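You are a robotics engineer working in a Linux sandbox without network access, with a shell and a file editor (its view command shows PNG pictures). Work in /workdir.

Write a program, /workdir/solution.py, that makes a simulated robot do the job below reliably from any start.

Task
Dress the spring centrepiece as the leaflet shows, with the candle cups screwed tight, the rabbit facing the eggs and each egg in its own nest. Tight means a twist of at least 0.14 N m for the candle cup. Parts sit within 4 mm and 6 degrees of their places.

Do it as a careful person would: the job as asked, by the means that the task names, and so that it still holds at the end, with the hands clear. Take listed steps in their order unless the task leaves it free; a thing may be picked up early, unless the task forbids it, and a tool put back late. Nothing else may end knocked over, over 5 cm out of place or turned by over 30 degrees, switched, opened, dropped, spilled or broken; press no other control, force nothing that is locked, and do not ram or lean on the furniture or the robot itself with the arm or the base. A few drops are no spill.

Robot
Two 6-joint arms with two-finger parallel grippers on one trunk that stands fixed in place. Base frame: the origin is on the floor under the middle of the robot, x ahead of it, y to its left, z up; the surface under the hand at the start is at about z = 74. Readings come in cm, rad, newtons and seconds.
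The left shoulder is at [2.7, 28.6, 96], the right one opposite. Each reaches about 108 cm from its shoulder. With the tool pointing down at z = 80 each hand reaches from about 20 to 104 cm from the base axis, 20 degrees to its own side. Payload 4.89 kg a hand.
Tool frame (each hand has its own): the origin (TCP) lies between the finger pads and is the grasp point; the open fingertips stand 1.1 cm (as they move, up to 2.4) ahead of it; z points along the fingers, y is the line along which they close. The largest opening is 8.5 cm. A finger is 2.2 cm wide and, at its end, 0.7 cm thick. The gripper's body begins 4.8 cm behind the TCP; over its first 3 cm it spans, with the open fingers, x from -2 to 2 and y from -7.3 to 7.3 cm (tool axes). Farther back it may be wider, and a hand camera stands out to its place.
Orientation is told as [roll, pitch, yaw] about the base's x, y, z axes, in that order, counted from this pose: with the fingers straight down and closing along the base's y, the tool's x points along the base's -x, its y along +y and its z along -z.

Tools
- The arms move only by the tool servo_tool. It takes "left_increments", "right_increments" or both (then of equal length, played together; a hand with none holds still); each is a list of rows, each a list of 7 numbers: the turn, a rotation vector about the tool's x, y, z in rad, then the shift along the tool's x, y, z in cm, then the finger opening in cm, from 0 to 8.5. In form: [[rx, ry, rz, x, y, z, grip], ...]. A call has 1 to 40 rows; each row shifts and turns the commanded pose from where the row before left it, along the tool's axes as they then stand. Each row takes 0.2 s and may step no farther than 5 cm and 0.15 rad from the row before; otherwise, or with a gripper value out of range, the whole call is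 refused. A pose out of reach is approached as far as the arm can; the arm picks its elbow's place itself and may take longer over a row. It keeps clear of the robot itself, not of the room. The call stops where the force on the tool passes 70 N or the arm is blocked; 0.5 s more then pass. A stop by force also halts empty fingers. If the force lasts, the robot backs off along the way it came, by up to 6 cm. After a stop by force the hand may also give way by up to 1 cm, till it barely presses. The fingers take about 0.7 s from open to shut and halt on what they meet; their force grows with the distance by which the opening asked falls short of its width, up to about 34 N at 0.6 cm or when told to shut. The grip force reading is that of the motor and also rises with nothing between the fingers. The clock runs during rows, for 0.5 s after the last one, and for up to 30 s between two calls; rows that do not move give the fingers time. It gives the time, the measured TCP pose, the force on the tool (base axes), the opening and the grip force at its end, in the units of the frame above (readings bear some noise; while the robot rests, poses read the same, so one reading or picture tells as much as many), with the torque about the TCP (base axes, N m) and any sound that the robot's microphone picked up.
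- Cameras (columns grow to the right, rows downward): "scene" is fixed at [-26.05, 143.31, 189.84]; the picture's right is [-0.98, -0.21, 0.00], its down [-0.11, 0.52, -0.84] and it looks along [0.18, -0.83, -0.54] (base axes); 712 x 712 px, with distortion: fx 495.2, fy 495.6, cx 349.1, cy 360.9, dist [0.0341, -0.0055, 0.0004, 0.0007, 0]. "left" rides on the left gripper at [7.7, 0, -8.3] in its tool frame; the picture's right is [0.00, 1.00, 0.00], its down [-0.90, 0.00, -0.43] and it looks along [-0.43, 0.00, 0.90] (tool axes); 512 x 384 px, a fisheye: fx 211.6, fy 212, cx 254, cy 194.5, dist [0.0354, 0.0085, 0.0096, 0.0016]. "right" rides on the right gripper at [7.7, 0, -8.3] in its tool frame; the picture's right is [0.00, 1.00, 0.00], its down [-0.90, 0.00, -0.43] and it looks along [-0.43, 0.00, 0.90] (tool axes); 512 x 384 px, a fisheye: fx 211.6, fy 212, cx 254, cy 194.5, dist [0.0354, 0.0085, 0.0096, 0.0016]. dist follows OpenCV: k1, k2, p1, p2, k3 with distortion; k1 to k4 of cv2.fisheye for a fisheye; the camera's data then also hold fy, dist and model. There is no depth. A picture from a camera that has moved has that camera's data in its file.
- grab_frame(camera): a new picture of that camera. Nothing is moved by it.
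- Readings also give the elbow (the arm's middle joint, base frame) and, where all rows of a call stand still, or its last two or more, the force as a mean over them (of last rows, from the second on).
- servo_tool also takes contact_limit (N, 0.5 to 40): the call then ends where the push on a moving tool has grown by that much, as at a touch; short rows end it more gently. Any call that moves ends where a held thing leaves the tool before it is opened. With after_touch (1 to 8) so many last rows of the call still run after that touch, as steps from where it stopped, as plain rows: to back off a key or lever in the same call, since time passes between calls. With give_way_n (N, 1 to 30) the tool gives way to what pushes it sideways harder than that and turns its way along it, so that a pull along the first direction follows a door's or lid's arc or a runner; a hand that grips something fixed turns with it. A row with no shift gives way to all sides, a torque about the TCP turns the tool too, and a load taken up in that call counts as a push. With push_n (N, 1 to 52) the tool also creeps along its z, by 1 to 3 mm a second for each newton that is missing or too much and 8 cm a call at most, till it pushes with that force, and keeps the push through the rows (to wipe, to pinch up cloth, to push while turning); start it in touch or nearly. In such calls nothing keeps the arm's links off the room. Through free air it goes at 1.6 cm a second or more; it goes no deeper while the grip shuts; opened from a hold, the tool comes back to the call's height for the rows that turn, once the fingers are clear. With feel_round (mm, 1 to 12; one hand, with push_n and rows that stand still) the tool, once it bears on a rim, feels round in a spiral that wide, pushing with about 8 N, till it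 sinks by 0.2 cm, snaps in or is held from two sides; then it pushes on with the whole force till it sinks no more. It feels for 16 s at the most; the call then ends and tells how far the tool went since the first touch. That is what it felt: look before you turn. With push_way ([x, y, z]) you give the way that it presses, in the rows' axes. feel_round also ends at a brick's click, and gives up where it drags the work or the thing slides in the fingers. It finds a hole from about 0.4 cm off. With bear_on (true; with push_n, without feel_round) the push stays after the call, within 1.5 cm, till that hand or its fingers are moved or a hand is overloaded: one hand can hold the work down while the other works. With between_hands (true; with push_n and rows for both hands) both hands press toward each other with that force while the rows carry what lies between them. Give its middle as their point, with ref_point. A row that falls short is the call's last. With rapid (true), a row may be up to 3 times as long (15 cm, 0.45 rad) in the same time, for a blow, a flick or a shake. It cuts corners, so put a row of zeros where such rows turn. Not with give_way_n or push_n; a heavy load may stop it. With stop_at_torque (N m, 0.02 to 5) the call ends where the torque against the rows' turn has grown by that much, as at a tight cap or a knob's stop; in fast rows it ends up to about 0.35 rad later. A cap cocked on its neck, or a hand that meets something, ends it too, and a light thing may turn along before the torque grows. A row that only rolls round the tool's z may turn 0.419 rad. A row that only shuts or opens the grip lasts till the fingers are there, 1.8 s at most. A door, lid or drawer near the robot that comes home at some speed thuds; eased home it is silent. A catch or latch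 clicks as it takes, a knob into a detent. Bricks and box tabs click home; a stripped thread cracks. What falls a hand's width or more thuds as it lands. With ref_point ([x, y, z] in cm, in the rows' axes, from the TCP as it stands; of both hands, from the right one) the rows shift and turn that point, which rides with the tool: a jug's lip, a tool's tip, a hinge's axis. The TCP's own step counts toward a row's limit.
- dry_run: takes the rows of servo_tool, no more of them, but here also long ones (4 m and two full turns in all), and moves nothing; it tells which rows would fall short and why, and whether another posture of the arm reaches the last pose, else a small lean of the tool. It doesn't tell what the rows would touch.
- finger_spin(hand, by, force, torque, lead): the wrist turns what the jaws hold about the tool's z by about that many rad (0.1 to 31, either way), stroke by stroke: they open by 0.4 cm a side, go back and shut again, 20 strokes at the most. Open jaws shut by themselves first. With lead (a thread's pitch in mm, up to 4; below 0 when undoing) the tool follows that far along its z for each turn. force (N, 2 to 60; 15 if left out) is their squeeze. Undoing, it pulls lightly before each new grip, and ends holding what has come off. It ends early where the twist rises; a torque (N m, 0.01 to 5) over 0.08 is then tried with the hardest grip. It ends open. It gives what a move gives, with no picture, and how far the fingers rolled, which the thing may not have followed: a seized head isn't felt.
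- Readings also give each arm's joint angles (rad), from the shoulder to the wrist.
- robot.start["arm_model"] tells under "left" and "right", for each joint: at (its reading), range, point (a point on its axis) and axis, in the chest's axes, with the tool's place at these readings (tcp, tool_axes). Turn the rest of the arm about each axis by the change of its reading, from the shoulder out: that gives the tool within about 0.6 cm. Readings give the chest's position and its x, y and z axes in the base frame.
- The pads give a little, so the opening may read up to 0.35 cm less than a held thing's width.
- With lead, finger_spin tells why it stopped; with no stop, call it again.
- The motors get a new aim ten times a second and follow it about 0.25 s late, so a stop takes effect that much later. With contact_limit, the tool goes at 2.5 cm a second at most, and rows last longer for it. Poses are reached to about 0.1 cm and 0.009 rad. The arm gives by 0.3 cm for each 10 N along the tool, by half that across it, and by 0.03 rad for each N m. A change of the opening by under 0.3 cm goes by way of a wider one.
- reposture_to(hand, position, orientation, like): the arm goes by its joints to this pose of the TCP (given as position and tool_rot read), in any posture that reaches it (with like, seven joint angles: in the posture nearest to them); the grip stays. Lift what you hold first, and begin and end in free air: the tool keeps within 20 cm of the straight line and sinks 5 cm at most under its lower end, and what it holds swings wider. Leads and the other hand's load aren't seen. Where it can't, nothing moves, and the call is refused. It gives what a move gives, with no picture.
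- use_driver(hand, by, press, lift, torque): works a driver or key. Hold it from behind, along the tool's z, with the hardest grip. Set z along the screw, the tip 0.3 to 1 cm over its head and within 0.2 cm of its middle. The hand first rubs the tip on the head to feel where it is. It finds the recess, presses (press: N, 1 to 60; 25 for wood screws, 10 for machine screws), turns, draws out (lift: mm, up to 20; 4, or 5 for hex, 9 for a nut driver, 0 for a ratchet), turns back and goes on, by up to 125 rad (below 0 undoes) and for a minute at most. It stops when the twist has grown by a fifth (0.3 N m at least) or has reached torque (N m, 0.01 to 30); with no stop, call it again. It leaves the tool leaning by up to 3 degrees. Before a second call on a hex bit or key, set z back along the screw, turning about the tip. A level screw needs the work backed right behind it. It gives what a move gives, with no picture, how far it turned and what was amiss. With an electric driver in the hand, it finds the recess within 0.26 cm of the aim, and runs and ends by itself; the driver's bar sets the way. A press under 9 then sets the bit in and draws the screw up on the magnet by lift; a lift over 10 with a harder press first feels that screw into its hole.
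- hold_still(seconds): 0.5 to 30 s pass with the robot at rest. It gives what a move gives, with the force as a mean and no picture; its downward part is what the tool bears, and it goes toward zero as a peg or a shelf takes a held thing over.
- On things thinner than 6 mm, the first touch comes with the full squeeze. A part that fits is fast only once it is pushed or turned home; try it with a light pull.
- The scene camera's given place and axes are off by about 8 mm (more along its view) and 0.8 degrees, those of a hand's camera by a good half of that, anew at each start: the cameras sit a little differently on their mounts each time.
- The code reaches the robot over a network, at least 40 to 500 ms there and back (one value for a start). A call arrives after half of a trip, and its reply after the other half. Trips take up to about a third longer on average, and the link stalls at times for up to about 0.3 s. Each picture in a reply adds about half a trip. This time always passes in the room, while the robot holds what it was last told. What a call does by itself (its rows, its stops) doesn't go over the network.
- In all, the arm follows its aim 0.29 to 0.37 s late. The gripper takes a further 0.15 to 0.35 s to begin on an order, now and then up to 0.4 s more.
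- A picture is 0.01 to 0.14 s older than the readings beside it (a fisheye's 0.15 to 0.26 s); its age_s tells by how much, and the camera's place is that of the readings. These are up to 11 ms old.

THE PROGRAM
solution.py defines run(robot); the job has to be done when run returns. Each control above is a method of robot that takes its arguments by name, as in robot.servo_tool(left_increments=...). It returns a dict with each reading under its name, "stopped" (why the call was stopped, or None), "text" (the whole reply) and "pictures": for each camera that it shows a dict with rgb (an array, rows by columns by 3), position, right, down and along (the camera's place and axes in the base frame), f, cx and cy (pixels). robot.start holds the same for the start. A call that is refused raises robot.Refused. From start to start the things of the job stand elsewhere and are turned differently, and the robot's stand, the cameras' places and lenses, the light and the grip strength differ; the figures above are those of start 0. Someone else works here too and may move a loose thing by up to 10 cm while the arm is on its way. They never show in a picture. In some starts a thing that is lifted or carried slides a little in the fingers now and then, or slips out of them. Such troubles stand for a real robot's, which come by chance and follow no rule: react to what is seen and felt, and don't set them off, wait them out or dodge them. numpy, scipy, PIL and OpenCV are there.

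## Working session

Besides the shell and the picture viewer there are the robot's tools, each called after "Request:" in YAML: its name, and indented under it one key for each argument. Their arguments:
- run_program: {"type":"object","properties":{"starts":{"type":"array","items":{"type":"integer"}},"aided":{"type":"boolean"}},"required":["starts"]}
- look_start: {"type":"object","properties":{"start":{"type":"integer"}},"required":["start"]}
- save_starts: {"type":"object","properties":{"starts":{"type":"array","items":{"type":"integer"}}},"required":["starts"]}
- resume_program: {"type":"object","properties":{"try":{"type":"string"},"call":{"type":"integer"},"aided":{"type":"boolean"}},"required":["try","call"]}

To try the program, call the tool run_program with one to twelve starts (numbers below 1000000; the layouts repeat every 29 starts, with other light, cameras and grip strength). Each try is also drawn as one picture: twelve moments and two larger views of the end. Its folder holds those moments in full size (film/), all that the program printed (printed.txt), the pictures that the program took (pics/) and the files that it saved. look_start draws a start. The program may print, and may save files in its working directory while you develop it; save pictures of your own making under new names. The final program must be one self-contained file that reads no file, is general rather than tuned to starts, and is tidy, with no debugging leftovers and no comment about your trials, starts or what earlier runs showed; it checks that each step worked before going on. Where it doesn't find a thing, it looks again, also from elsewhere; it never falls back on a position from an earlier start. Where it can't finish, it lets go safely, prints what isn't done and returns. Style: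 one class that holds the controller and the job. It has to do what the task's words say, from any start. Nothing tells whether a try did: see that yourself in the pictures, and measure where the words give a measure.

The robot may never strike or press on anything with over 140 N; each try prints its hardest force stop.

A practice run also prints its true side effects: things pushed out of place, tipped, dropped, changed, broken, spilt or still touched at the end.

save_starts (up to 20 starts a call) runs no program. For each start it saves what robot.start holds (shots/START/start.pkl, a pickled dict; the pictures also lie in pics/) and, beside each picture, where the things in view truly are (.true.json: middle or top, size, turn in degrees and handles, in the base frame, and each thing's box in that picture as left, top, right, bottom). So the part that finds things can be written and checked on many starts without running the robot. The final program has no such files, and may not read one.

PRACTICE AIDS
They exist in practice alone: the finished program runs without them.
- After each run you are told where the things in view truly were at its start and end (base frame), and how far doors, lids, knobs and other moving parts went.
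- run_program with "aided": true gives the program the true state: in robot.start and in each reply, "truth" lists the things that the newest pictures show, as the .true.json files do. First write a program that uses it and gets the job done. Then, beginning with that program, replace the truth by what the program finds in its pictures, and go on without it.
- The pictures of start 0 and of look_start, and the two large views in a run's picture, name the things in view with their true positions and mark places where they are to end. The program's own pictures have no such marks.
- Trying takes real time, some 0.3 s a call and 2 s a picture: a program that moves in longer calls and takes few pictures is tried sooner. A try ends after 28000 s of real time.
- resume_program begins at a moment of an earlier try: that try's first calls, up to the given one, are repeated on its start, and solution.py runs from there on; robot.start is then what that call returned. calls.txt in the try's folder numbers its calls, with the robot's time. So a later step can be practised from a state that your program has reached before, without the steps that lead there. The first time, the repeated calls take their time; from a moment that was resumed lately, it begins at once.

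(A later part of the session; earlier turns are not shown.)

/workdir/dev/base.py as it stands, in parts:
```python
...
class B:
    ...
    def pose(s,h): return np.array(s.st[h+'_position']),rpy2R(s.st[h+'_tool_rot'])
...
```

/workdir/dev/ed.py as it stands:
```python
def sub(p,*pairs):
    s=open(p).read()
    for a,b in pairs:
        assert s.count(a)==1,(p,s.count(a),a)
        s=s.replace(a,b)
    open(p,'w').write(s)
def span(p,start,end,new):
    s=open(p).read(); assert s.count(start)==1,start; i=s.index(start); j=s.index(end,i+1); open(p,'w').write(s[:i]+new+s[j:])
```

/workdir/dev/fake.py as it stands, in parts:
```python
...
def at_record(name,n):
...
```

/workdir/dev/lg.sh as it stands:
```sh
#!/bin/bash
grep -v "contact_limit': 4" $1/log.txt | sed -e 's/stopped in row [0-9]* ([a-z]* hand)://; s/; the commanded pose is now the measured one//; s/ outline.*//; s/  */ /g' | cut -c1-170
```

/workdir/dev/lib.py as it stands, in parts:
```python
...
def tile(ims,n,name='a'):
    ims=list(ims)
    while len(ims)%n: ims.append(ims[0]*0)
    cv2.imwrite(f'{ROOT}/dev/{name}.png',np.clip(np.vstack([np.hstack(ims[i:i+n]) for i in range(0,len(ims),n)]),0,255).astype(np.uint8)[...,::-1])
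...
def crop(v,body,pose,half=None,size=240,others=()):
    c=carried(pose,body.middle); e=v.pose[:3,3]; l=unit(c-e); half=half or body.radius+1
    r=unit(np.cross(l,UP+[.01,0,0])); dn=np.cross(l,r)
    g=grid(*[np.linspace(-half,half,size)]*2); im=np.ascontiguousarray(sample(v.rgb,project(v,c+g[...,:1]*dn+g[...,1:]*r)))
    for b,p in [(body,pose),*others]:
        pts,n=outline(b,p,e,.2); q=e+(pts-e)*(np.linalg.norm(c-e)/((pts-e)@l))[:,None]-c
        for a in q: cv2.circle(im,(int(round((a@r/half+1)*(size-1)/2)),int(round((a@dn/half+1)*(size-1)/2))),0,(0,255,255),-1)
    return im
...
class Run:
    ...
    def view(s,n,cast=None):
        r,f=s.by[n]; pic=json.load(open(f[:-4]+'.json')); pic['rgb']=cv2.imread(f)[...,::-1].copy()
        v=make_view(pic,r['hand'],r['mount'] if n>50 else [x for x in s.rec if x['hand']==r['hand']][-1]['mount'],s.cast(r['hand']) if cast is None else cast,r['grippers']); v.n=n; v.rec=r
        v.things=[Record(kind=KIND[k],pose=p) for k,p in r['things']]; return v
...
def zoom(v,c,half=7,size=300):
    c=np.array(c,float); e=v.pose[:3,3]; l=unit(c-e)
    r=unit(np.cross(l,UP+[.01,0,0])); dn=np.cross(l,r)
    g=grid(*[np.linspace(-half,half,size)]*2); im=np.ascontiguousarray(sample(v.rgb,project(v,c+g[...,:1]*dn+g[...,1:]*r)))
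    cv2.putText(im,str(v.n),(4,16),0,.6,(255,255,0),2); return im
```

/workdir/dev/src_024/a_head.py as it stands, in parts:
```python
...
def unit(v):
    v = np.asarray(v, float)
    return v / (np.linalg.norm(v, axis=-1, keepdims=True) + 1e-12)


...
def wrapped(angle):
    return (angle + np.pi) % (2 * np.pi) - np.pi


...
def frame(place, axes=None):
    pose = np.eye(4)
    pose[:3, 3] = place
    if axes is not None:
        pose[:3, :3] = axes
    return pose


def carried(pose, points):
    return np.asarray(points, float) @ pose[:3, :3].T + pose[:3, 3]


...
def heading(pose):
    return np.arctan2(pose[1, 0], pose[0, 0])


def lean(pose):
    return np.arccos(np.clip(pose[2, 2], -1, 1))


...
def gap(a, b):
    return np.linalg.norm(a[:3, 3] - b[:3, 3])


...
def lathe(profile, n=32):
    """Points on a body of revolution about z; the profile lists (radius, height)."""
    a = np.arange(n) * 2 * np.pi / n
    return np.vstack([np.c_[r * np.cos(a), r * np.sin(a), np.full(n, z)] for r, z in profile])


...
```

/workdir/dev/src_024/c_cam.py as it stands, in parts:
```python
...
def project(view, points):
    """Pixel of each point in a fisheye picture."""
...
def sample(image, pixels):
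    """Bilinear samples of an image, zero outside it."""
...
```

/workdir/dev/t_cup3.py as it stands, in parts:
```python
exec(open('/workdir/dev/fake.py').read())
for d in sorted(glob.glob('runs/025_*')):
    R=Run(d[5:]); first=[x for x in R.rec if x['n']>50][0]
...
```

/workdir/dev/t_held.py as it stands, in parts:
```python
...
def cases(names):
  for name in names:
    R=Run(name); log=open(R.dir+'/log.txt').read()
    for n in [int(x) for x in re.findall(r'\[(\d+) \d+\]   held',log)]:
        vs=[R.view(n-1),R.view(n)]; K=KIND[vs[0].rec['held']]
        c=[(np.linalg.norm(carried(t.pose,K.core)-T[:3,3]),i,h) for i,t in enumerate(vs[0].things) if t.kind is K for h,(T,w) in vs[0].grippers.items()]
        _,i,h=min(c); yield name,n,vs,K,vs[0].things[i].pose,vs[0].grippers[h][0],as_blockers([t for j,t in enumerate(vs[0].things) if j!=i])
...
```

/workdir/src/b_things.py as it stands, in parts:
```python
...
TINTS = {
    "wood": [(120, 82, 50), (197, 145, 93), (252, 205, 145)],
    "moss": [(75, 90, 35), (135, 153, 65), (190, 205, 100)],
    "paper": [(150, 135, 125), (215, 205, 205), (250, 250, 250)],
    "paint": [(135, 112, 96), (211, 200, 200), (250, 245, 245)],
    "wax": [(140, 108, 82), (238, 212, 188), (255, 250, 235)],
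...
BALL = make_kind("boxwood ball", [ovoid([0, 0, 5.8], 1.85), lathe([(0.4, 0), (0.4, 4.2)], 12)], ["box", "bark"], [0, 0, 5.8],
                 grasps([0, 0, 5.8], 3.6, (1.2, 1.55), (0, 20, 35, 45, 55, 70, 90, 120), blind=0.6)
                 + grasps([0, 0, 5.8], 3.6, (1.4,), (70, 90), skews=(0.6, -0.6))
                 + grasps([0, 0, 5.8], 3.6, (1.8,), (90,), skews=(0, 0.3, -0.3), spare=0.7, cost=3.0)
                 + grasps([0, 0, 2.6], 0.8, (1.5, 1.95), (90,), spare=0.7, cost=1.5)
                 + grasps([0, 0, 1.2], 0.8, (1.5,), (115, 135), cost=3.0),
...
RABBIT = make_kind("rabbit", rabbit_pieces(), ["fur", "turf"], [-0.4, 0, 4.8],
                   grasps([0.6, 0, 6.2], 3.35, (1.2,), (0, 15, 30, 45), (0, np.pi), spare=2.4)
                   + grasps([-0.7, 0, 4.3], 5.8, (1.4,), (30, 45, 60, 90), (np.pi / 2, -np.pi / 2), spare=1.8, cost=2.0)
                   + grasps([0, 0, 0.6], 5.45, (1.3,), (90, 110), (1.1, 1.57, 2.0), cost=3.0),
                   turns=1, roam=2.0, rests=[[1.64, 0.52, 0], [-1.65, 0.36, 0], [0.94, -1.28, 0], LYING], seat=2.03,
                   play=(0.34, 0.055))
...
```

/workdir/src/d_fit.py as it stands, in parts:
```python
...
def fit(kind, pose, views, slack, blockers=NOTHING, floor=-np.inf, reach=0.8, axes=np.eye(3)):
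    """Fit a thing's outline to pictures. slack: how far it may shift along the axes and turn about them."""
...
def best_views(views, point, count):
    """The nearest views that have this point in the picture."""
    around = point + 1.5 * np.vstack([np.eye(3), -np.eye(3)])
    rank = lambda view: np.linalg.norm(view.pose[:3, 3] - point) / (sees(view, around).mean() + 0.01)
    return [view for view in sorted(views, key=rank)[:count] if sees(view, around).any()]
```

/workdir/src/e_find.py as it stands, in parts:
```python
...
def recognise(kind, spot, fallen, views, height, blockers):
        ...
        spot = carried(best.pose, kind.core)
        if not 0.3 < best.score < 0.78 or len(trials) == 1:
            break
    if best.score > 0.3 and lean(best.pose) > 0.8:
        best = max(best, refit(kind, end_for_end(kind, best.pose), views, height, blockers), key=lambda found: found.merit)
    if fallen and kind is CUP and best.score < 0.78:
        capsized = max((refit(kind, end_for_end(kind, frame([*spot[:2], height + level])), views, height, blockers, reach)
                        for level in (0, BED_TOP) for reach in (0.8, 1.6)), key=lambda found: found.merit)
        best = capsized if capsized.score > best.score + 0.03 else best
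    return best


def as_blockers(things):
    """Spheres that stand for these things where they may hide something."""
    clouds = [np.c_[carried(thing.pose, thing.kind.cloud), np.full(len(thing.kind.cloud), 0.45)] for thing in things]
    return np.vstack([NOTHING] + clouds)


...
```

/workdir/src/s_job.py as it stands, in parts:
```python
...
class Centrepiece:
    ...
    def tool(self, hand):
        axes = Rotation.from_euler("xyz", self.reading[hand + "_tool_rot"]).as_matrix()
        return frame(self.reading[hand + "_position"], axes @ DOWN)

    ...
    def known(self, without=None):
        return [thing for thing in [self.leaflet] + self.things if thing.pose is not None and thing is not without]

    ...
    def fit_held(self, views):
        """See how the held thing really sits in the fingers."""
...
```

```bash
cd /workdir && cat dev/odd.py; python dev/odd.py runs/025_start1{30,33,44,48,50,51,52,53,54,56,57} | cut -c1-220
```

```text
import sys,re,itertools
# prints only the unusual lines of a log, each with the plan it belongs to
for d in sys.argv[1:]:
    print('=====',d); plan=None; last=None; rep=0; review=False
    for l in open(d+'/log.txt'):
        l=re.sub(r' +',' ',l.rstrip()); l=re.sub(r'stopped in row \d+ \(\w+ hand\):|; the commanded pose.*?(?= \[)| cpu \d+','',l)
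        body=l.split('] ',1)[-1]
        if 'REVIEW' in l: plan=l; continue
        if 'PLAN' in l:
            plan=l; c=float(re.search(r'cost ([\d.]+)',l).group(1))
            if c<8.5: continue
        else:
            odd=any(w in l for w in('TROUBLE','SEARCH','NEIGH','AGAIN','LOST','REFUSED','lose','Trace','Error','File','HAND','DROP','SHORT','WICK')) or ('inspect' in l and 'FAILED' in l) or ('servo_tool' in l and 'feel_round' not in l) or "['" in l and 'missing' in l
            m=re.search(r'held ([\d.]+)/[\d.]+ \[(.*?)\] \[(.*?)\]',l)
            if m: odd=odd or float(m.group(1))<.48 or max(abs(float(x)) for x in m.group(2).split())>.45 or max(abs(float(x)) for x in m.group(3).split())>9
            if 'lower FAILED' in l: rep+=1; odd=odd or rep>1
            if 'lower True' in l: rep=0
            if not odd: continue
        if body==last: continue
        last=body
        if plan: print(plan[:150]); 
        if plan!=l: print('    ',l[:190])
        plan=None
===== runs/025_start130
[308 770] PLAN boxwood ball [ 55.18 -46.85 75.31] lean 87 right [-6.6 14.9 1. ] cost 5.2 tilt 17 70 room 1.3 2.0
     [322 819] servo_tool right {'push_n': 8, 'give_way_n': 2} None [0.7, -0.4, 8.9] 3.43 [62.18 -0.94 81.26]
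[327 824] PLAN boxwood ball [ 47.72 -53.79 75.5 ] lean 89 right RELAY [-15.57 -42.79 1.85] cost 5.3 tilt 1 0 room 1.9 2.0
     [338 852] held 0.60/1.0 [ 0.02 -0.53 -0.38] [-1.3 0.3 -1.7] bed [0. 0.]
[344 861] PLAN boxwood ball [ 49.28 -58.81 75.39] lean 91 right [ -6.6 -14.9 1. ] cost 5.3 tilt 36 55 room 0.6 1.6
     [348 874] lose boxwood ball [ 49.28 -58.81 75.39]
     [357 890] SEARCH boxwood ball [ 50.89 -53.24 76.98] (array([ 53.01, -53.08, 75.81]), 87)
     [357 890] near 0.20 [2.12 0.16 0.56] [ 4.2 -1.1 4. ] AGAIN
[381 944] PLAN green egg [ 52.23 -35.42 73.98] lean 0 right [-6.6 -9.39 1.7 ] cost 1.1 tilt 0 0 room 2.0 1.0
     [393 968] held 0.42/1.2 [-0.09 -0.02 0.01] [-0. -0. -0.] bed [0. 0.]
===== runs/025_start133
[251 709] PLAN carrot [ 70.08 -41.06 74.83] lean 0 right [ -2. -12.2 1. ] cost 0.8 tilt 0 0 room 2.0 1.5
     [264 735] servo_tool right {'push_n': 8, 'give_way_n': 2} None [1.0, -2.2, 11.0] 1.74 [ 63.87 -29.41 80.38]
[438 1102] PLAN short candle [79.37 11.25 74.03] lean 0 right [ 2.4 -7.8 4.67] cost 1.9 tilt 15 15 room 2.0 0.8
     [452 1138] servo_tool right {'push_n': 8, 'give_way_n': 2} None [-0.7, 0.1, 7.2] 3.97 [ 67.7 -25.22 83.3 ]
===== runs/025_start144
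[250 624] PLAN boxwood ball [ 75.35 -44.72 76.86] lean 75 right [ 3.49 14.9 1. ] cost 2.9 tilt 40 35 room 1.4 1.5
     [262 651] held 0.47/1.1 [-0.17 -0.08 0.12] [ 1.6 -1.3 0. ] bed [0. 0.]
     [268 661] inspect boxwood ball FAILED 0.33/1.4 [-0.08 -0.07 -0.08] [ 1.7 -1.6 0. ]
     [279 678] inspect boxwood ball FAILED 0.33/2.4 [ 0.01 0. -0.1 ] [-1. -1.9 -0. ]
     [279 678] lose boxwood ball [76.29 4.02 74.22]
     [279 678] TROUBLE fill RuntimeError("the boxwood ball doesn't sit right")
     [289 690] SEARCH boxwood ball [76.28 4.03 77.01] (array([75.92, 3.91, 78.64]), 129)
[391 942] PLAN boxwood ball [ 77.63 -42.29 76.57] lean 97 right [ -6.6 -14.9 1. ] cost 8.5 tilt 40 70 room 0.4 2.0
     [394 949] near 0.58 [-0.09 -0.53 0.31] [-2.5 1.3 6.6] AGAIN
[498 1143] PLAN short candle [58.2 23.55 74.01] lean 0 right [ 2.4 -7.8 4.67] cost 1.5 tilt 0 0 room 2.0 1.0
     [512 1180] servo_tool right {'push_n': 8, 'give_way_n': 2} None [0.7, 0.0, 5.7] 3.93 [ 74.2 -18.78 83.46]
===== runs/025_start148
[231 617] PLAN carrot [ 74.88 -41.04 74.8 ] lean 0 right [-2.81 -6.25 1. ] cost 0.9 tilt 0 0 room 2.0 1.4
     [248 647] inspect carrot FAILED 0.63/1.6 [-0.03 0.22 -0.12] [ 2.5 6.3 -0. ]
[361 878] PLAN green egg [ 56.12 -30.3 74. ] lean 0 right [-6.6 -9.39 1.7 ] cost 1.2 tilt 0 0 room 2.0 1.0
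     [373 902] held 0.47/1.2 [-0.07 0.06 -0.06] [-0. 0. -0.] bed [-0. -0.02]
===== runs/025_start150
[167 542] PLAN rabbit [66.72 20.06 74.01] lean 0 left [2.18 0. 2.03] cost 1.5 tilt 15 15 room 2.0 2.0
     [181 579] servo_tool left {'push_n': 8, 'give_way_n': 2} None [-0.6, 0.9, 6.8] 3.33 [ 77.69 -13.65 83.43]
[340 923] PLAN green egg [60.25 -3.77 74.01] lean 0 right [-6.6 -9.39 1.7 ] cost 1.3 tilt 0 0 room 2.0 1.0
     [352 956] held 0.44/1.2 [-0.04 0.05 -0.05] [-0. 0. -0.] bed [0. 0.01]
[422 1100] PLAN short candle [63. 30.04 74.01] lean 0 right [ 2.4 -7.8 4.67] cost 2.0 tilt 15 15 room 2.0 0.8
     [442 1152] servo_tool right {'push_n': 8, 'give_way_n': 2} None [-2.1, -0.2, 6.6] 4.0 [ 78.63 -21.63 83.36]
===== runs/025_start151
[78 212] PLAN candle cup [58.24 4.24 73.98] lean 0 right [2.4 7.8 3.33] cost 1.1 tilt 0 0 room 2.0 2.0
     [84 227] TROUBLE fill RuntimeError('the fingers missed the candle cup')
[331 798] PLAN boxwood ball [ 78.87 -45.99 75.37] lean 87 right RELAY [ 4.9 -37.46 1.85] cost 10.6 tilt 30 0 room 1.3 2.0
[443 999] PLAN short candle [64.31 11.87 73.99] lean 0 right [ 2.4 -7.8 4.67] cost 1.4 tilt 0 0 room 2.0 1.0
     [457 1030] servo_tool right {'push_n': 8, 'give_way_n': 2} None [0.4, 2.5, 0.4] 3.97 [ 79.56 -20.52 83.37]
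===== runs/025_start152
[151 485] PLAN fence [70.09 25.8 74.98] lean 0 left [ 7.88 11. 1.2 ] cost 1.3 tilt 0 0 room 2.0 1.5
     [169 522] servo_tool left {'push_n': 8, 'give_way_n': 2} None [-0.7, 3.8, 4.7] 0.77 [77.67 3.29 81.24]
[244 681] PLAN carrot [ 79.7 -30.23 74.78] lean 0 right [ -2. -12.2 1. ] cost 1.0 tilt 0 0 room 2.0 1.5
     [249 693] TROUBLE fill RuntimeError('the fingers missed the carrot')
[447 1135] PLAN short candle [84.16 4.48 73.98] lean 0 left [ 2.4 -7.8 4.67] cost 1.9 tilt 0 0 room 1.6 1.0
     [460 1166] held 0.84/1.3 [-0.11 0.09 -2.88] [-1.5 -2.6 -0. ] bed [ 0. -0.]
     [468 1184] servo_tool left {'push_n': 8, 'give_way_n': 2} None [-1.5, 0.6, 7.4] 3.96 [ 72.11 -15.5 86.52]
===== runs/025_start153
[176 548] PLAN rabbit [52.79 46.78 73.98] lean 0 left [2.18 0. 2.03] cost 0.8 tilt 0 0 room 2.0 2.0
     [195 614] lower FAILED [ 0.85 -0.01 0.41] [-4.2, 4.9, 5.6]
     [199 617] held 0.62/1.1 [-0.33 0.31 -0.36] [-1.8 14.1 18.6] bed [ 0.01 -0.02]
     [207 650] servo_tool left {'push_n': 8, 'give_way_n': 2} None [-2.9, -0.6, 6.8] 3.32 [65.88 -1.39 83.54]
     [212 656] inspect rabbit FAILED 0.60/1.5 [ 0. -0.02 0.07] [-0.2 0.9 -7.6]
     [223 676] inspect rabbit FAILED 0.64/2.3 [ 0.02 -0.03 0.12] [-0.4 -0.3 -8.4]
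     [223 676] TROUBLE fill RuntimeError("the rabbit doesn't sit right")
[357 963] PLAN boxwood ball [ 86.33 -26.94 75.68] lean 85 right [ 3.49 -14.9 1. ] cost 3.4 tilt 40 45 room 2.0 1.4
     [361 977] lose boxwood ball [ 86.33 -26.94 75.68]
     [370 997] SEARCH boxwood ball [ 83.57 -32.02 76.98] (array([ 85.67, -32.09, 75.72]), 89)
     [370 997] near 0.22 [ 2.1 -0.07 -0.43] [ 4. -1. 13.3] AGAIN
[405 1080] PLAN boxwood ball [ 77.4 -37.94 75.79] lean 95 right [-6.6 14.9 1. ] cost 5.6 tilt 40 55 room 0.7 1.7
     [409 1092] servo_tool right {'contact_limit': 6}  the force on the tool changed by as much as was asked [0.2, 0.8, 1.2] 4.68 [ 75.99 -44.56 76.35]
     [417 1112] held 0.60/1.3 [-0.62 0.05 -0.08] [ 0.7 -5.2 -0. ] bed [0.03 0.01]
[428 1132] PLAN boxwood ball [ 54.22 -35.06 75.06] lean 83 right RELAY [-14.65 -50.8 1.85] cost 16.0 tilt 31 0 room 0.3 2.0
[450 1180] PLAN boxwood ball [ 52.46 -52.93 75.75] lean 90 right [ -6.6 -14.9 1. ] cost 3.3 tilt 45 45 room 1.2 1.4
     [455 1193] TROUBLE fill RuntimeError('the fingers missed the boxwood ball')
[550 1397] PLAN short candle [48.47 16.46 73.98] lean 0 left [ 2.4 -7.8 4.67] cost 1.2 tilt 0 0 room 2.0 1.0
     [571 1464] servo_tool left {'push_n': 8, 'give_way_n': 2} None [-1.0, -2.0, 8.5] 4.0 [66.75 -8.87 83.21]
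===== runs/025_start154
[319 758] PLAN boxwood ball [ 46.05 -26.9 75.65] lean 89 right [ -6.6 -14.9 1. ] cost 5.2 tilt 19 70 room 1.5 1.9
     [333 789] servo_tool right {'push_n': 8, 'give_way_n': 2} None [-1.0, -0.2, 7.4] 3.44 [ 54.13 -23.08 81.37]
[357 831] PLAN yellow egg [ 71.08 -44.21 74.02] lean 0 right [-6.6 -3.12 1.7 ] cost 0.9 tilt 0 0 room 2.0 1.2
     [369 856] held 0.80/0.9 [-0.06 0.06 -0.23] [-3.9 -9.4 -0.1] bed [-0. -0.]
===== runs/025_start156
[98 351] PLAN fence [68.02 32.53 74.99] lean 0 left [ 7.88 -11. 1.2 ] cost 1.6 tilt 15 15 room 1.9 1.5
     [110 376] held 0.84/1.1 [ 0.03 0.07 -0.53] [-1.8 0.5 -0.2] bed [-0.02 -0.02]
[161 487] PLAN rabbit [55.58 47.23 73.99] lean 0 left [2.18 0. 2.03] cost 0.9 tilt 0 0 room 2.0 2.0
     [180 550] lower FAILED [-0.05 -0.03 0.54] [3.4, -0.9, 6.6]
     [186 577] lower FAILED [0.31 0.14 0.38] [-0.1, -0.7, -0.3]
[265 731] PLAN boxwood ball [ 89.14 -35.98 75.3 ] lean 87 right [ 3.49 14.9 1. ] cost 4.6 tilt 42 45 room 1.6 1.3
     [273 754] lose boxwood ball [ 89.26 -36.09 93.46]
     [273 754] servo_tool right {}  the held thing left the tool [0.9, 0.2, 0.2] 0.0 [ 82.75 -33.79 94.7 ]
     [273 754] TROUBLE fill RuntimeError('the boxwood ball slipped out of the fingers')
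     [282 772] SEARCH boxwood ball [ 83.8 -34.16 76.99] (array([ 85.11, -31.81, 75.81]), 87)
[321 867] PLAN boxwood ball [ 56.6 -20.89 75.57] lean 90 left [-6.6 14.9 1. ] cost 5.6 tilt 25 70 room 1.3 1.7
     [325 878] lose boxwood ball [ 56.6 -20.89 75.57]
     [335 902] SEARCH boxwood ball [ 52.27 -24.74 76.99] (array([ 52.11, -32.6 , 75.84]), 89)
     [335 902] near 0.13 [-0.16 -7.85 0.25] [-0.6 0.7 6.3] AGAIN
[406 1061] PLAN yellow egg [53.16 -2.88 73.99] lean 0 right [-6.6 -3.12 1.7 ] cost 1.0 tilt 0 0 room 2.0 1.2
     [418 1083] held 0.80/0.8 [-0.11 -0.03 -0.2 ] [ 0.8 -10.4 0.1] bed [ 0.02 -0.05]
[465 1171] PLAN short candle [86.42 40.65 73.99] lean 0 left [ 2.4 -7.8 4.67] cost 1.5 tilt 0 0 room 2.0 1.0
     [479 1207] servo_tool left {'push_n': 8, 'give_way_n': 2} None [-1.4, 1.2, 7.9] 3.95 [74.2 -5.31 83.34]
===== runs/025_start157
[137 432] PLAN fence [82.18 25.83 75.07] lean 1 left [ 7.88 11. 1.2 ] cost 1.4 tilt 1 0 room 2.0 1.5
     [148 452] held 0.90/1.1 [-0.01 0.05 -0.54] [0. 0. 0.] bed [-0. 0.01]
[154 462] PLAN rabbit [53.84 37.27 74.07] lean 0 left [2.18 0. 2.03] cost 0.8 tilt 0 0 room 2.0 2.0
     [171 498] held 0.65/0.9 [0.15 0.15 1.22] [-3.9 4.5 1.3] bed [-0.01 0.01]
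     [178 529] lower FAILED [ 0.26 -0.03 1.13] [0.5, 2.8, 6.8]
     [184 554] lower FAILED [ 0.03 -0.04 1.15] [1.3, -0.5, 6.1]
     [190 578] lower FAILED [-0.17 0.01 1.28] [1.6, -0.5, 6.6]
     [196 603] lower FAILED [-0.03 0.04 1.2 ] [6.5, 4.0, 7.5]
     [197 604] TROUBLE fill RuntimeError("the rabbit didn't go into its place")
     [202 616] held 0.87/1.0 [-0.03 -0.04 -1.14] [-0.1 -1.6 8.6] bed [ 0. -0.]
[411 1064] PLAN boxwood ball [ 83.78 -10.2 75.79] lean 90 right RELAY [ 21.83 -34.42 1.85] cost 11.5 tilt 0 0 room 0.4 2.0
```

```bash
cd /workdir && python - <<'E'
exec(open('/workdir/dev/ed.py').read())
sub('/workdir/src/e_find.py',('capsized.score > best.score + 0.03 else','capsized.score > max(best.score, 0.72) and lean(capsized.pose) > 3.0 else'))
E
for s in 153 156 157; do sed -n '/PLAN rabbit/,/PLAN carrot/p' runs/025_start$s/log.txt | sed -E 's/stopped in row [0-9]+ \(\w+ hand\)://; s/; the commanded pose is now the measured one//' | cut -c1-200; done; cat > dev/t_b.py <<'E'
exec(open('/workdir/dev/lib.py').read())
R=Run('025_start144')
print([n for n in R.by if 240<n<270])
vs=[R.view(r['n']) for r in R.rec if r['n']<=50]
v=best_views(vs,np.array([76,-43,76.]),4)+[R.view(253)]
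ims=[zoom(x,[76,-43,76],8,375) for x in v]
for n in (261,262):
    x=R.view(n); ims.append(zoom(x,x.rec['grippers']['right'][0][:3,3],7,375))
t=[t for t in R.view(253).things if t.kind is BALL]
for a in t: print(a.pose[:3,3],carried(a.pose,BALL.core))
ims.append(crop(R.view(253),BALL,min(t,key=lambda t:gap(t.pose,frame([75,-44,77]))).pose,8,375,[(BALL,a.pose) for a in t]))
tile(ims,4)
E
python dev/t_b.py
```

```text
[176 548] PLAN rabbit [52.79 46.78 73.98] lean 0 left  [2.18 0.   2.03] cost 0.8 tilt 0 0 room 2.0 2.0 cpu 17
[179 556]   near 0.84 [ 0. -0. -0.] [ 0. -0. -1.] 
[182 565]   width 3.37 3.37
[188 579]   held 0.56/0.9 [ 0.   -0.01  0.14] [-1.5 -0.4 -5.2] bed [0.   0.04] 
[189 586]   lower FAILED [-0.19 -0.08  0.87] [0.8, 0.2, 0.0]
[193 589]   held 0.54/1.0 [ 0.09 -0.   -0.11] [-0. -0. -0.] bed [-0.01  0.01] 
[195 614]    servo_tool left {'push_n': 8, 'feel_round': 3.0} None [-4.2, 4.9, 5.6] 3.28  [66.34 -1.63 83.68] 
[195 614]   lower FAILED [ 0.85 -0.01  0.41] [-4.2, 4.9, 5.6]
[199 617]   held 0.62/1.1 [-0.33  0.31 -0.36] [-1.8 14.1 18.6] bed [ 0.01 -0.02] 
[204 628]   held 0.61/1.0 [ 0.12 -0.21  0.25] [ 0.1 -3.5 -5.5] bed [0.03 0.01] 
[206 648]    servo_tool left {'push_n': 8, 'feel_round': 3.5} None [-1.1, 0.0, 5.4] 3.32  [65.9  -1.4  83.55] 
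[207 650]    servo_tool left {'push_n': 8, 'give_way_n': 2} None [-2.9, -0.6, 6.8] 3.32  [65.88 -1.39 83.54] 
[207 650]   lower True [0.64 0.02 0.32] [-2.9, -0.6, 6.8]
[212 656]   inspect rabbit FAILED 0.60/1.5 [ 0.   -0.02  0.07] [-0.2  0.9 -7.6]
[223 676]   inspect rabbit FAILED 0.64/2.3 [ 0.02 -0.03  0.12] [-0.4 -0.3 -8.4]
[223 676] TROUBLE fill RuntimeError("the rabbit doesn't sit right")
[223 676] PLAN rabbit [66.2  -1.3  76.13] lean 0 right  [2.18 0.   2.03] cost 1.0 tilt 0 0 room 2.0 2.0 cpu 32
[227 687]   near 0.54 [-0.3   0.03  0.44] [ 0.3 -2.  -0.9] 
[230 696]   width 3.28 3.28
[235 702]   held 0.67/1.2 [ 0.16  0.07 -0.32] [-2.   2.5  0.8] bed [-0.02 -0.02] 
[236 708]   lower FAILED [0.02 0.03 0.65] [0.2, 0.6, -1.6]
[240 711]   held 0.69/1.2 [ 0.05 -0.01 -0.09] [-0.4  0.3 -2.5] bed [-0.01  0.02] 
[241 716]   lower True [-0.09  0.12  0.14] [-0.2, -0.8, 1.0]
[246 722]   inspect rabbit True 0.63/1.5 [-0.04  0.08  0.12] [-0.8  0.2  1.2]
[246 722] PLAN carrot [ 54.49 -26.06  74.78] lean 0 right  [-2.  12.2  1. ] cost 0.9 tilt 0 0 room 2.0 1.3 cpu 38
[161 487] PLAN rabbit [55.58 47.23 73.99] lean 0 left  [2.18 0.   2.03] cost 0.9 tilt 0 0 room 2.0 2.0 cpu 16
[164 494]   near 0.85 [ 0.01  0.05 -0.  ] [ 0.  -0.  -0.6] 
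[167 502]   width 3.35 3.35
[173 516]   held 0.51/1.1 [-0.14  0.    0.02] [-0.6 -2.3 -1.1] bed [-0.03  0.02] 
[174 523]   lower FAILED [0.06 0.03 0.54] [1.7, 0.0, 0.2]
[178 526]   held 0.51/1.1 [-0.03 -0.03  0.06] [ 1.  -2.   2.9] bed [0. 0.] 
[180 550]    servo_tool left {'push_n': 8, 'feel_round': 3.0} None [3.4, -0.9, 6.6] 3.31  [73.47  2.47 83.93] 
[180 550]   lower FAILED [-0.05 -0.03  0.54] [3.4, -0.9, 6.6]
[184 553]   held 0.54/1.1 [ 0.   -0.01  0.02] [-0.1 -2.4  1.1] bed [-0.03 -0.01] 
[186 577]    servo_tool left {'push_n': 8, 'feel_round': 3.5}  it sank and bears again, or is held from two sides [-0.1, -0.7, -0.3] 3.31  [73.74  2.75 83.76] 
[186 577]   lower FAILED [0.31 0.14 0.38] [-0.1, -0.7, -0.3]
[190 580]   held 0.55/1.1 [ 0.01  0.06 -0.1 ] [-0.5  4.4 -2. ] bed [0.03 0.02] 
[191 587]   lower True [-0.02  0.03  0.14] [-1.1, 1.7, 0.9]
[196 592]   inspect rabbit True 0.60/1.5 [-0.15 -0.13  0.07] [ 1.3 -1.1 -0.2]
[196 592] PLAN carrot [ 64.46 -21.03  74.79] lean 1 right  [-2.  12.2  1. ] cost 1.0 tilt 1 0 room 2.0 1.3 cpu 31
[154 462] PLAN rabbit [53.84 37.27 74.07] lean 0 left  [2.18 0.   2.03] cost 0.8 tilt 0 0 room 2.0 2.0 cpu 16
[157 468]   near 0.85 [ 0.04  0.01 -0.  ] [-0.  -0.   0.1] 
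[160 476]   width 3.31 3.31
[166 488]   held 0.56/1.0 [-0.06  0.04 -0.07] [ 0.2 -1.3 -1.9] bed [-0.01  0.02] 
[167 495]   lower FAILED [0.03 0.12 0.47] [0.4, 0.0, 1.0]
[171 498]   held 0.65/0.9 [0.15 0.15 1.22] [-3.9  4.5  1.3] bed [-0.01  0.01] 
[176 508]   held 0.67/0.9 [ 0.09 -0.05 -0.02] [ 0.6  1.6 -1.6] bed [0.02 0.  ] 
[178 529]    servo_tool left {'push_n': 8, 'feel_round': 3.0} None [0.5, 2.8, 6.8] 3.31  [70.24 -1.28 83.42] 
[178 529]   lower FAILED [ 0.26 -0.03  1.13] [0.5, 2.8, 6.8]
[182 532]   held 0.65/0.9 [-0.06 -0.05  0.11] [-0. -0. -0.] bed [ 0.   -0.01] 
[184 554]    servo_tool left {'push_n': 8, 'feel_round': 3.5} None [1.3, -0.5, 6.1] 3.31  [70.09 -1.27 83.33] 
[184 554]   lower FAILED [ 0.03 -0.04  1.15] [1.3, -0.5, 6.1]
[188 557]   held 0.66/0.9 [ 0.04 -0.01  0.1 ] [-0. -0. -0.] bed [-0.01  0.  ] 
[190 578]    servo_tool left {'push_n': 8, 'feel_round': 4.0} None [1.6, -0.5, 6.6] 3.29  [69.85 -1.34 83.36] 
[190 578]   lower FAILED [-0.17  0.01  1.28] [1.6, -0.5, 6.6]
[194 581]   held 0.62/0.8 [0.09 0.03 0.03] [ 1.1  1.  -0.6] bed [-0.   -0.02] 
[196 603]    servo_tool left {'push_n': 8, 'feel_round': 4.5} None [6.5, 4.0, 7.5] 3.29  [69.83 -1.37 83.22] 
[196 603]   lower FAILED [-0.03  0.04  1.2 ] [6.5, 4.0, 7.5]
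[197 604] TROUBLE fill RuntimeError("the rabbit didn't go into its place")
[202 616]   held 0.87/1.0 [-0.03 -0.04 -1.14] [-0.1 -1.6  8.6] bed [ 0. -0.] 
[207 624]   held 0.82/1.0 [-0.02 -0.03  0.03] [-0. -0. -0.] bed [ 0. -0.] 
[208 628]   lower True [ 0.18  0.05 -0.07] [0.2, 0.4, 0.1]
[210 632] PLAN rabbit [54.06 37.33 74.  ] lean 0 left  [2.18 0.   2.03] cost 1.6 tilt 15 15 room 2.0 2.0 cpu 29
[213 636]   near 0.83 [-0.16 -0.01  0.07] [-0.1  0.3 -1.1] 
[216 643]   width 3.31 3.31
[222 660]   held 0.63/1.1 [ 0.12 -0.01 -0.12] [ 0.2  1.9 -1.1] bed [-0.    0.02] 
[223 666]   lower True [ 0.02 -0.01  0.03] [-0.1, -0.1, -0.5]
[228 671]   inspect rabbit True 0.66/1.4 [-0.04 -0.05  0.02] [ 0.3  0.1 -1.3]
[228 671] PLAN carrot [ 63.53 -24.82  74.87] lean 0 right  [-2.  12.2  1. ] cost 1.0 tilt 0 0 room 2.0 1.3 cpu 33
[243, 244, 249, 250, 253, 261, 262, 267, 268]
[ 90.57 -38.71  75.23] [ 90.14 -32.96  75.81]
[ 77.63 -42.29  76.57] [ 73.57 -46.36  75.82]
[ 44.72 -34.04  75.67] [ 50.52 -33.92  75.82]
[ 75.35 -44.72  76.86] [ 78.13 -39.83  78.32]
```

View /workdir/dev/a.png

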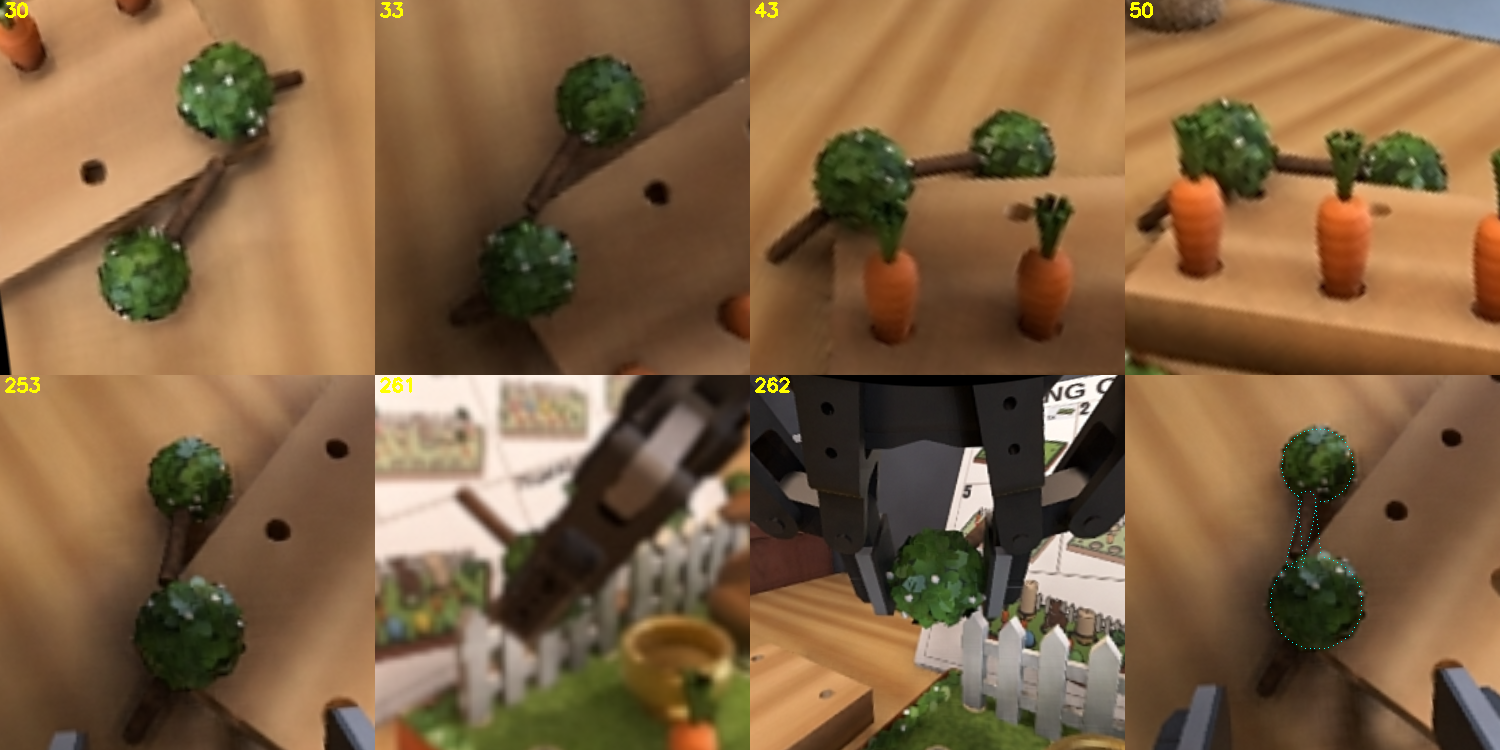

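```bash
cd /workdir && sed -n '/^def search/,/^def candle_top/p' src/e_find.py && cat > dev/t_r.py <<'E'
exec(open('/workdir/dev/fake.py').read())
ims=[]
for name,ns in (('025_start157',(166,171,176)),('025_start153',(188,193,199)),('025_start156',(173,178))):
    R=Run(name)
    for n in ns:
        c=at_record(name,n); vs=[R.view(n-1),R.view(n)]; b=c.held.thing.pose
        bl=as_blockers(c.known(c.held.thing)); T=c.tool(c.held.hand)
        f0=fit(RABBIT,b,vs,[.6,.3,.6,.15,.15,.15],bl,axes=T[:3,:3])
        f=c.fit_held(vs); print(name,n,'%.2f %.1f -> %.2f %.1f'%(f0.score,f0.merit,f.score,f.merit),f0.pose[:3,3]-b[:3,3],f.pose[:3,3]-b[:3,3])
        for v in vs:
            im=crop(v,RABBIT,f.pose,None,370); im=(255*(im/255.)**.7).astype(np.uint8); cv2.putText(im,str(v.n),(4,16),0,.6,(255,255,0),2); ims.append(im)
tile(ims,4)
E
python dev/t_r.py
```

```text
def search(kind, count, fallen, views, spots, strength, height, known):
    """The best fits of up to count things of a kind, tried where its colour is strongest and no known thing is."""
    blockers = as_blockers(known)
    taken = cKDTree(np.vstack([blockers[:, :3], -UP] + [carried(thing.pose, thing.kind.core) for thing in known]))
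    spots, strength = spots[strength > 0.15], strength[strength > 0.15]
    strength[taken.query(spots, distance_upper_bound=1.6)[0] < 1.5] = 0
    fits = []
    for tries in range(count + 14):
        if not strength.any() or sum(found.score > 0.68 for found in fits) >= count and tries > count:
            break
        spot = spots[strength.argmax()]
        found = recognise(kind, spot, fallen, views, height, blockers)
        strength[np.linalg.norm((spots - spot)[:, :2], axis=1) < 2.5] = 0
        core, cloud = carried(found.pose, kind.core), carried(found.pose, kind.cloud)
        plain = found.score > 0.5 and found.shown > 0.7
        if plain and np.mean(taken.query(cloud)[0] < 0.6) < 0.45 and not is_filled(core, known):
            footprint = cKDTree(cloud[:, :2])
            strength[footprint.query(spots[:, :2], distance_upper_bound=1.6)[0] < 1.5] = 0
            rivals = [other for other in fits if np.linalg.norm(carried(other.pose, kind.core) - core) < 2.5]
            fits = [other for other in fits if all(other is not rival for rival in rivals)]
            fits.append(max(rivals + [found], key=lambda found: found.merit))
    return sorted(fits, key=lambda found: -found.score)[:count]


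def candle_top(kind, pose):
025_start157 166 0.56 23.5 -> 0.56 23.5 [ 0.05  0.07 -0.08] [ 0.05  0.07 -0.08]
025_start157 171 0.54 22.2 -> 0.66 30.2 [-0.03  0.02  0.02] [-0.23 -0.19  1.28]
025_start157 176 0.67 30.3 -> 0.67 30.3 [-0.04  0.01 -0.01] [-0.04  0.01 -0.01]
025_start153 188 0.56 22.5 -> 0.56 22.5 [ 0.03 -0.1   0.13] [ 0.03 -0.1   0.13]
025_start153 193 0.53 20.4 -> 0.53 20.9 [ 0.09 -0.   -0.04] [ 0.09 -0.   -0.11]
025_start153 199 0.55 23.4 -> 0.60 33.1 [-0.08 -0.02  0.03] [-1.37 -0.16 -0.11]
025_start156 173 0.51 20.8 -> 0.51 20.8 [ 0.05 -0.04  0.01] [ 0.05 -0.04  0.01]
025_start156 178 0.51 20.4 -> 0.51 20.4 [0.14 0.04 0.04] [0.14 0.04 0.04]
```

View /workdir/dev/a.png

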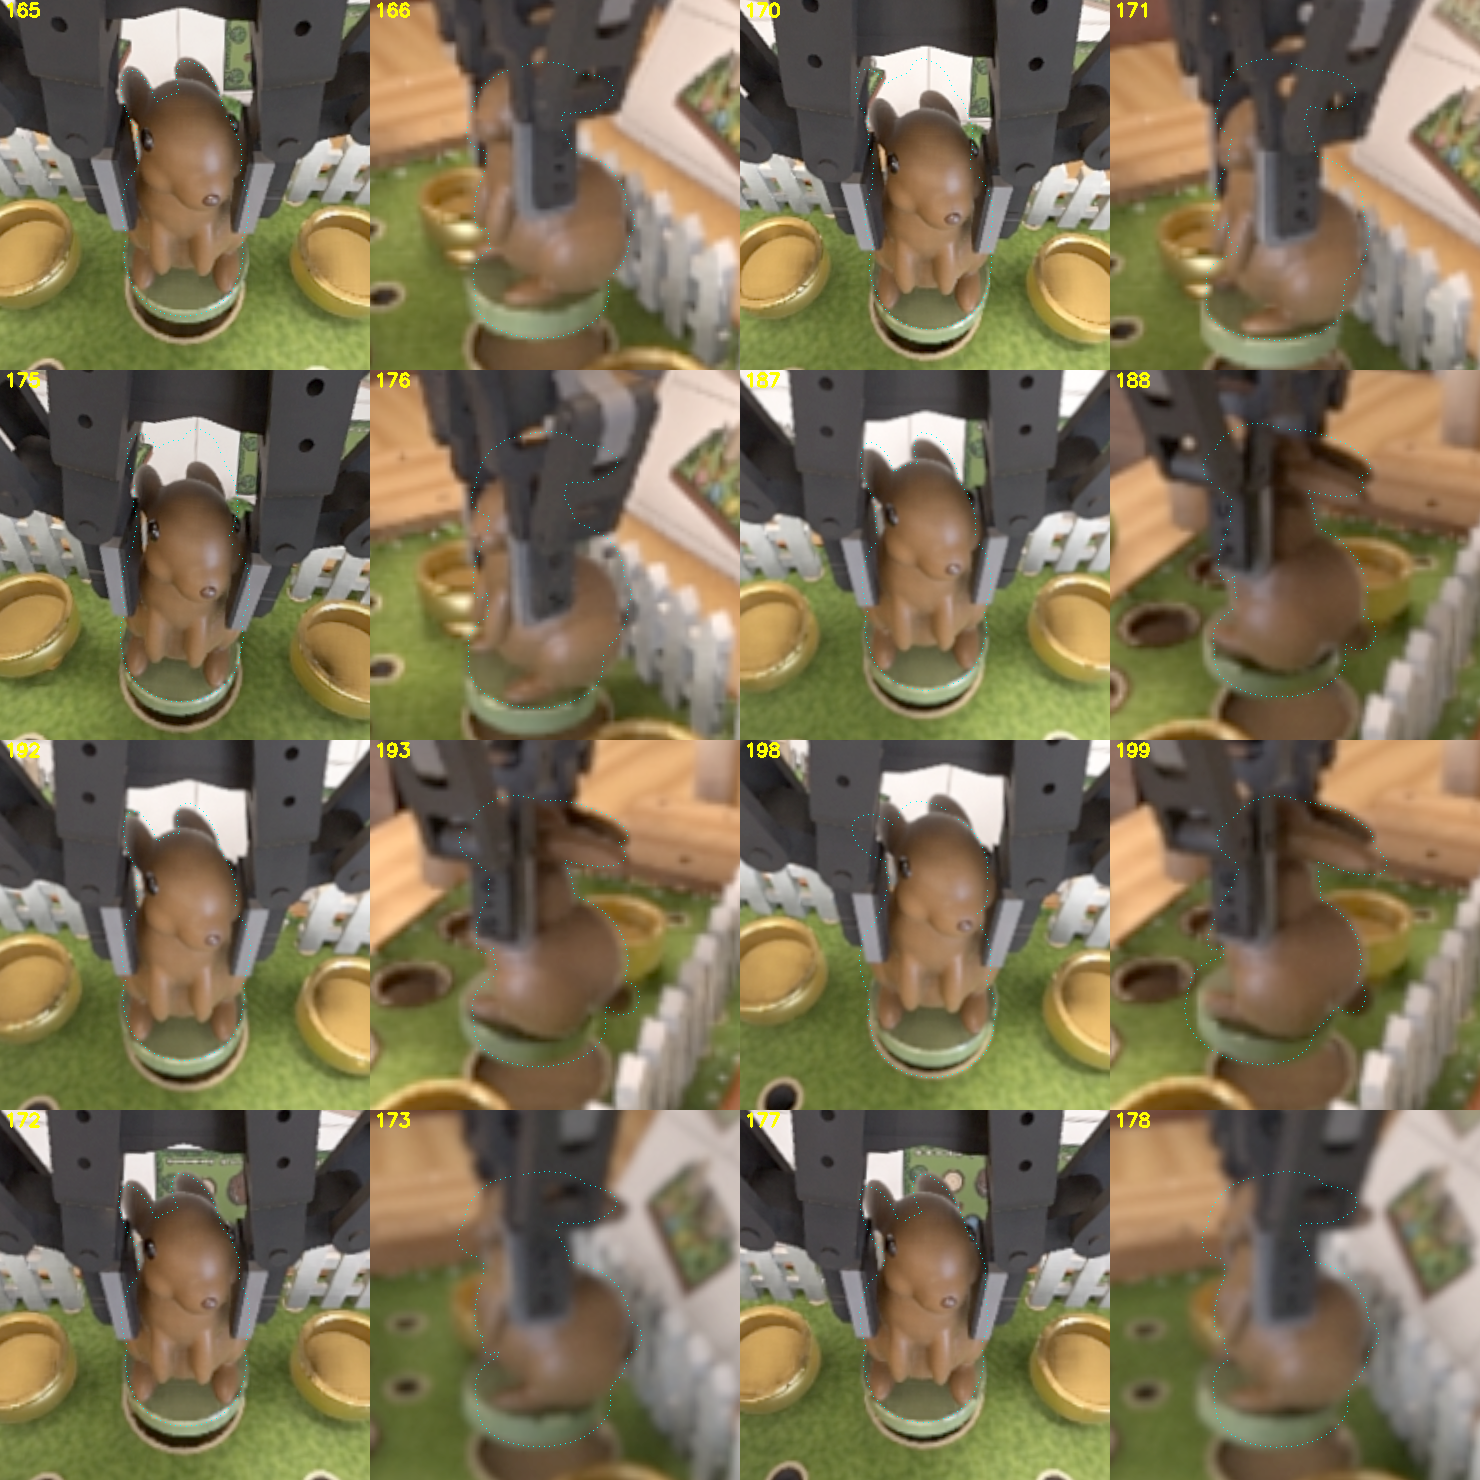

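```bash
cd /workdir && cat > dev/t_r2.py <<'E'
exec(open('/workdir/dev/fake.py').read())
import re
def untone(t):
    l,a,b=t; g=l-(a/2-b/1.2)/4; return np.exp([g+a/2,g,g-b/1.2])-25
cases=[]
for d in sorted(glob.glob('runs/025_*')):
    t=open(d+'/log.txt').read(); t=t[t.index('PLAN rabbit'):]; t=t[:t.index('PLAN carrot')]
    ns=[int(x) for x in re.findall(r'\[(\d+) \d+\]   held',t)]
    R=Run(d[5:])
    for n in ns[:2]:
        c=at_record(d[5:],n); vs=[R.view(n-1),R.view(n)]; cases.append((d,n,c,vs,c.held.thing.pose,c.held.pose))
        if n==ns[0]:
            f=c.fit_held(vs); o=[]
            for v in vs:
                p=carried(f.pose,lathe([(2.73,.35),(2.73,.6)],48)); nrm=unit((p-f.pose[:3,3])*[1,1,0]); k=(nrm*unit((v.pose[:3,3]-p)*[1,1,0])).sum(1)>.5
                o.append(untone(np.median(sample(v.tones,project(v,p[k])),0)).round())
            print(d,o)
for tint in (TINTS['turf'],[(70,66,42),(139,133,99),(135,160,110),(70,82,50)]):
    TINTS['turf']=tint; out=[]
    for d,n,c,vs,p,h in cases:
        for v in vs: v.maps={}
        c.held.thing.pose,c.held.pose=p,h; f=c.fit_held(vs); out.append([f.score,*(f.pose[:3,3]-p[:3,3]),np.degrees(wrapped(heading(f.pose)-heading(p)))])
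    print(np.array(out).T)
E
python dev/t_r2.py
```

```text
runs/025_start130 [array([104., 111.,  75.], dtype=float32), array([102., 117.,  85.], dtype=float32)]
runs/025_start133 [array([105., 115.,  78.], dtype=float32), array([72., 81., 48.], dtype=float32)]
runs/025_start137 [array([120., 134.,  92.], dtype=float32), array([104., 118.,  87.], dtype=float32)]
runs/025_start144 [array([136., 142.,  98.], dtype=float32), array([72., 81., 44.], dtype=float32)]
runs/025_start148 [array([126., 146., 103.], dtype=float32), array([100., 117.,  87.], dtype=float32)]
runs/025_start150 [array([140., 161., 115.], dtype=float32), array([108., 125.,  93.], dtype=float32)]
runs/025_start151 [array([138., 158., 110.], dtype=float32), array([108., 127.,  97.], dtype=float32)]
runs/025_start152 [array([128., 130.,  87.], dtype=float32), array([ 99., 117.,  89.], dtype=float32)]
runs/025_start153 [array([101., 102.,  66.], dtype=float32), array([63., 72., 41.], dtype=float32)]
runs/025_start154 [array([119., 129.,  91.], dtype=float32), array([113., 131.,  97.], dtype=float32)]
runs/025_start156 [array([150., 155., 115.], dtype=float32), array([ 91., 105.,  77.], dtype=float32)]
runs/025_start157 [array([145., 155., 110.], dtype=float32), array([114., 138., 105.], dtype=float32)]
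[[ 0.6   0.7   0.66  0.62  0.64  0.71  0.64  0.62  0.58  0.64  0.63  0.64  0.56  0.53  0.62  0.51  0.51  0.56  0.66]
 [-0.18 -0.31  0.02 -0.17 -0.01 -0.06 -0.09 -0.   -0.07 -0.11  0.01  0.    0.03  0.09 -0.23  0.05  0.14  0.05 -0.23]
 [-0.09 -0.13  0.01 -0.04  0.    0.01 -0.03  0.   -0.09 -0.03 -0.02  0.03 -0.1  -0.   -0.05 -0.04  0.04  0.07 -0.19]
 [ 0.01 -0.03 -0.01 -0.05  0.01 -0.   -0.05  0.01 -0.04 -0.02 -0.02 -0.01  0.13 -0.11 -0.02  0.01  0.04 -0.08  1.28]
 [-1.59  2.24  0.   -1.29 -1.17 -0.    0.    0.   -0.12 -0.38  0.   -5.4  -5.24 -0.    0.43 -1.04  2.79 -1.89  0.51]]
[[ 0.68  0.79  0.75  0.73  0.75  0.75  0.76  0.73  0.75  0.75  0.75  0.74  0.78  0.75  0.74  0.76  0.57  0.76  0.76]
 [-0.16 -0.3   0.03 -0.17 -0.01 -0.06 -0.09 -0.01 -0.09 -0.12  0.    0.   -0.56 -0.61 -0.22 -0.55 -0.23 -0.36 -0.47]
 [-0.06 -0.12 -0.01 -0.04  0.01  0.   -0.04 -0.01 -0.11 -0.04 -0.03  0.04 -0.03 -0.08 -0.04 -0.09 -0.1  -0.11 -0.13]
 [-0.   -0.01  0.01 -0.05  0.   -0.   -0.05  0.01 -0.03 -0.01 -0.01 -0.01 -0.09 -0.19 -0.02 -0.    0.03 -0.04  0.04]
 [-1.66  2.18  0.   -1.49 -0.    0.    0.    0.   -0.27 -0.51  0.   -5.38 -0.11  5.26  0.49 -1.01  1.13 -0.86 -1.6 ]]
```

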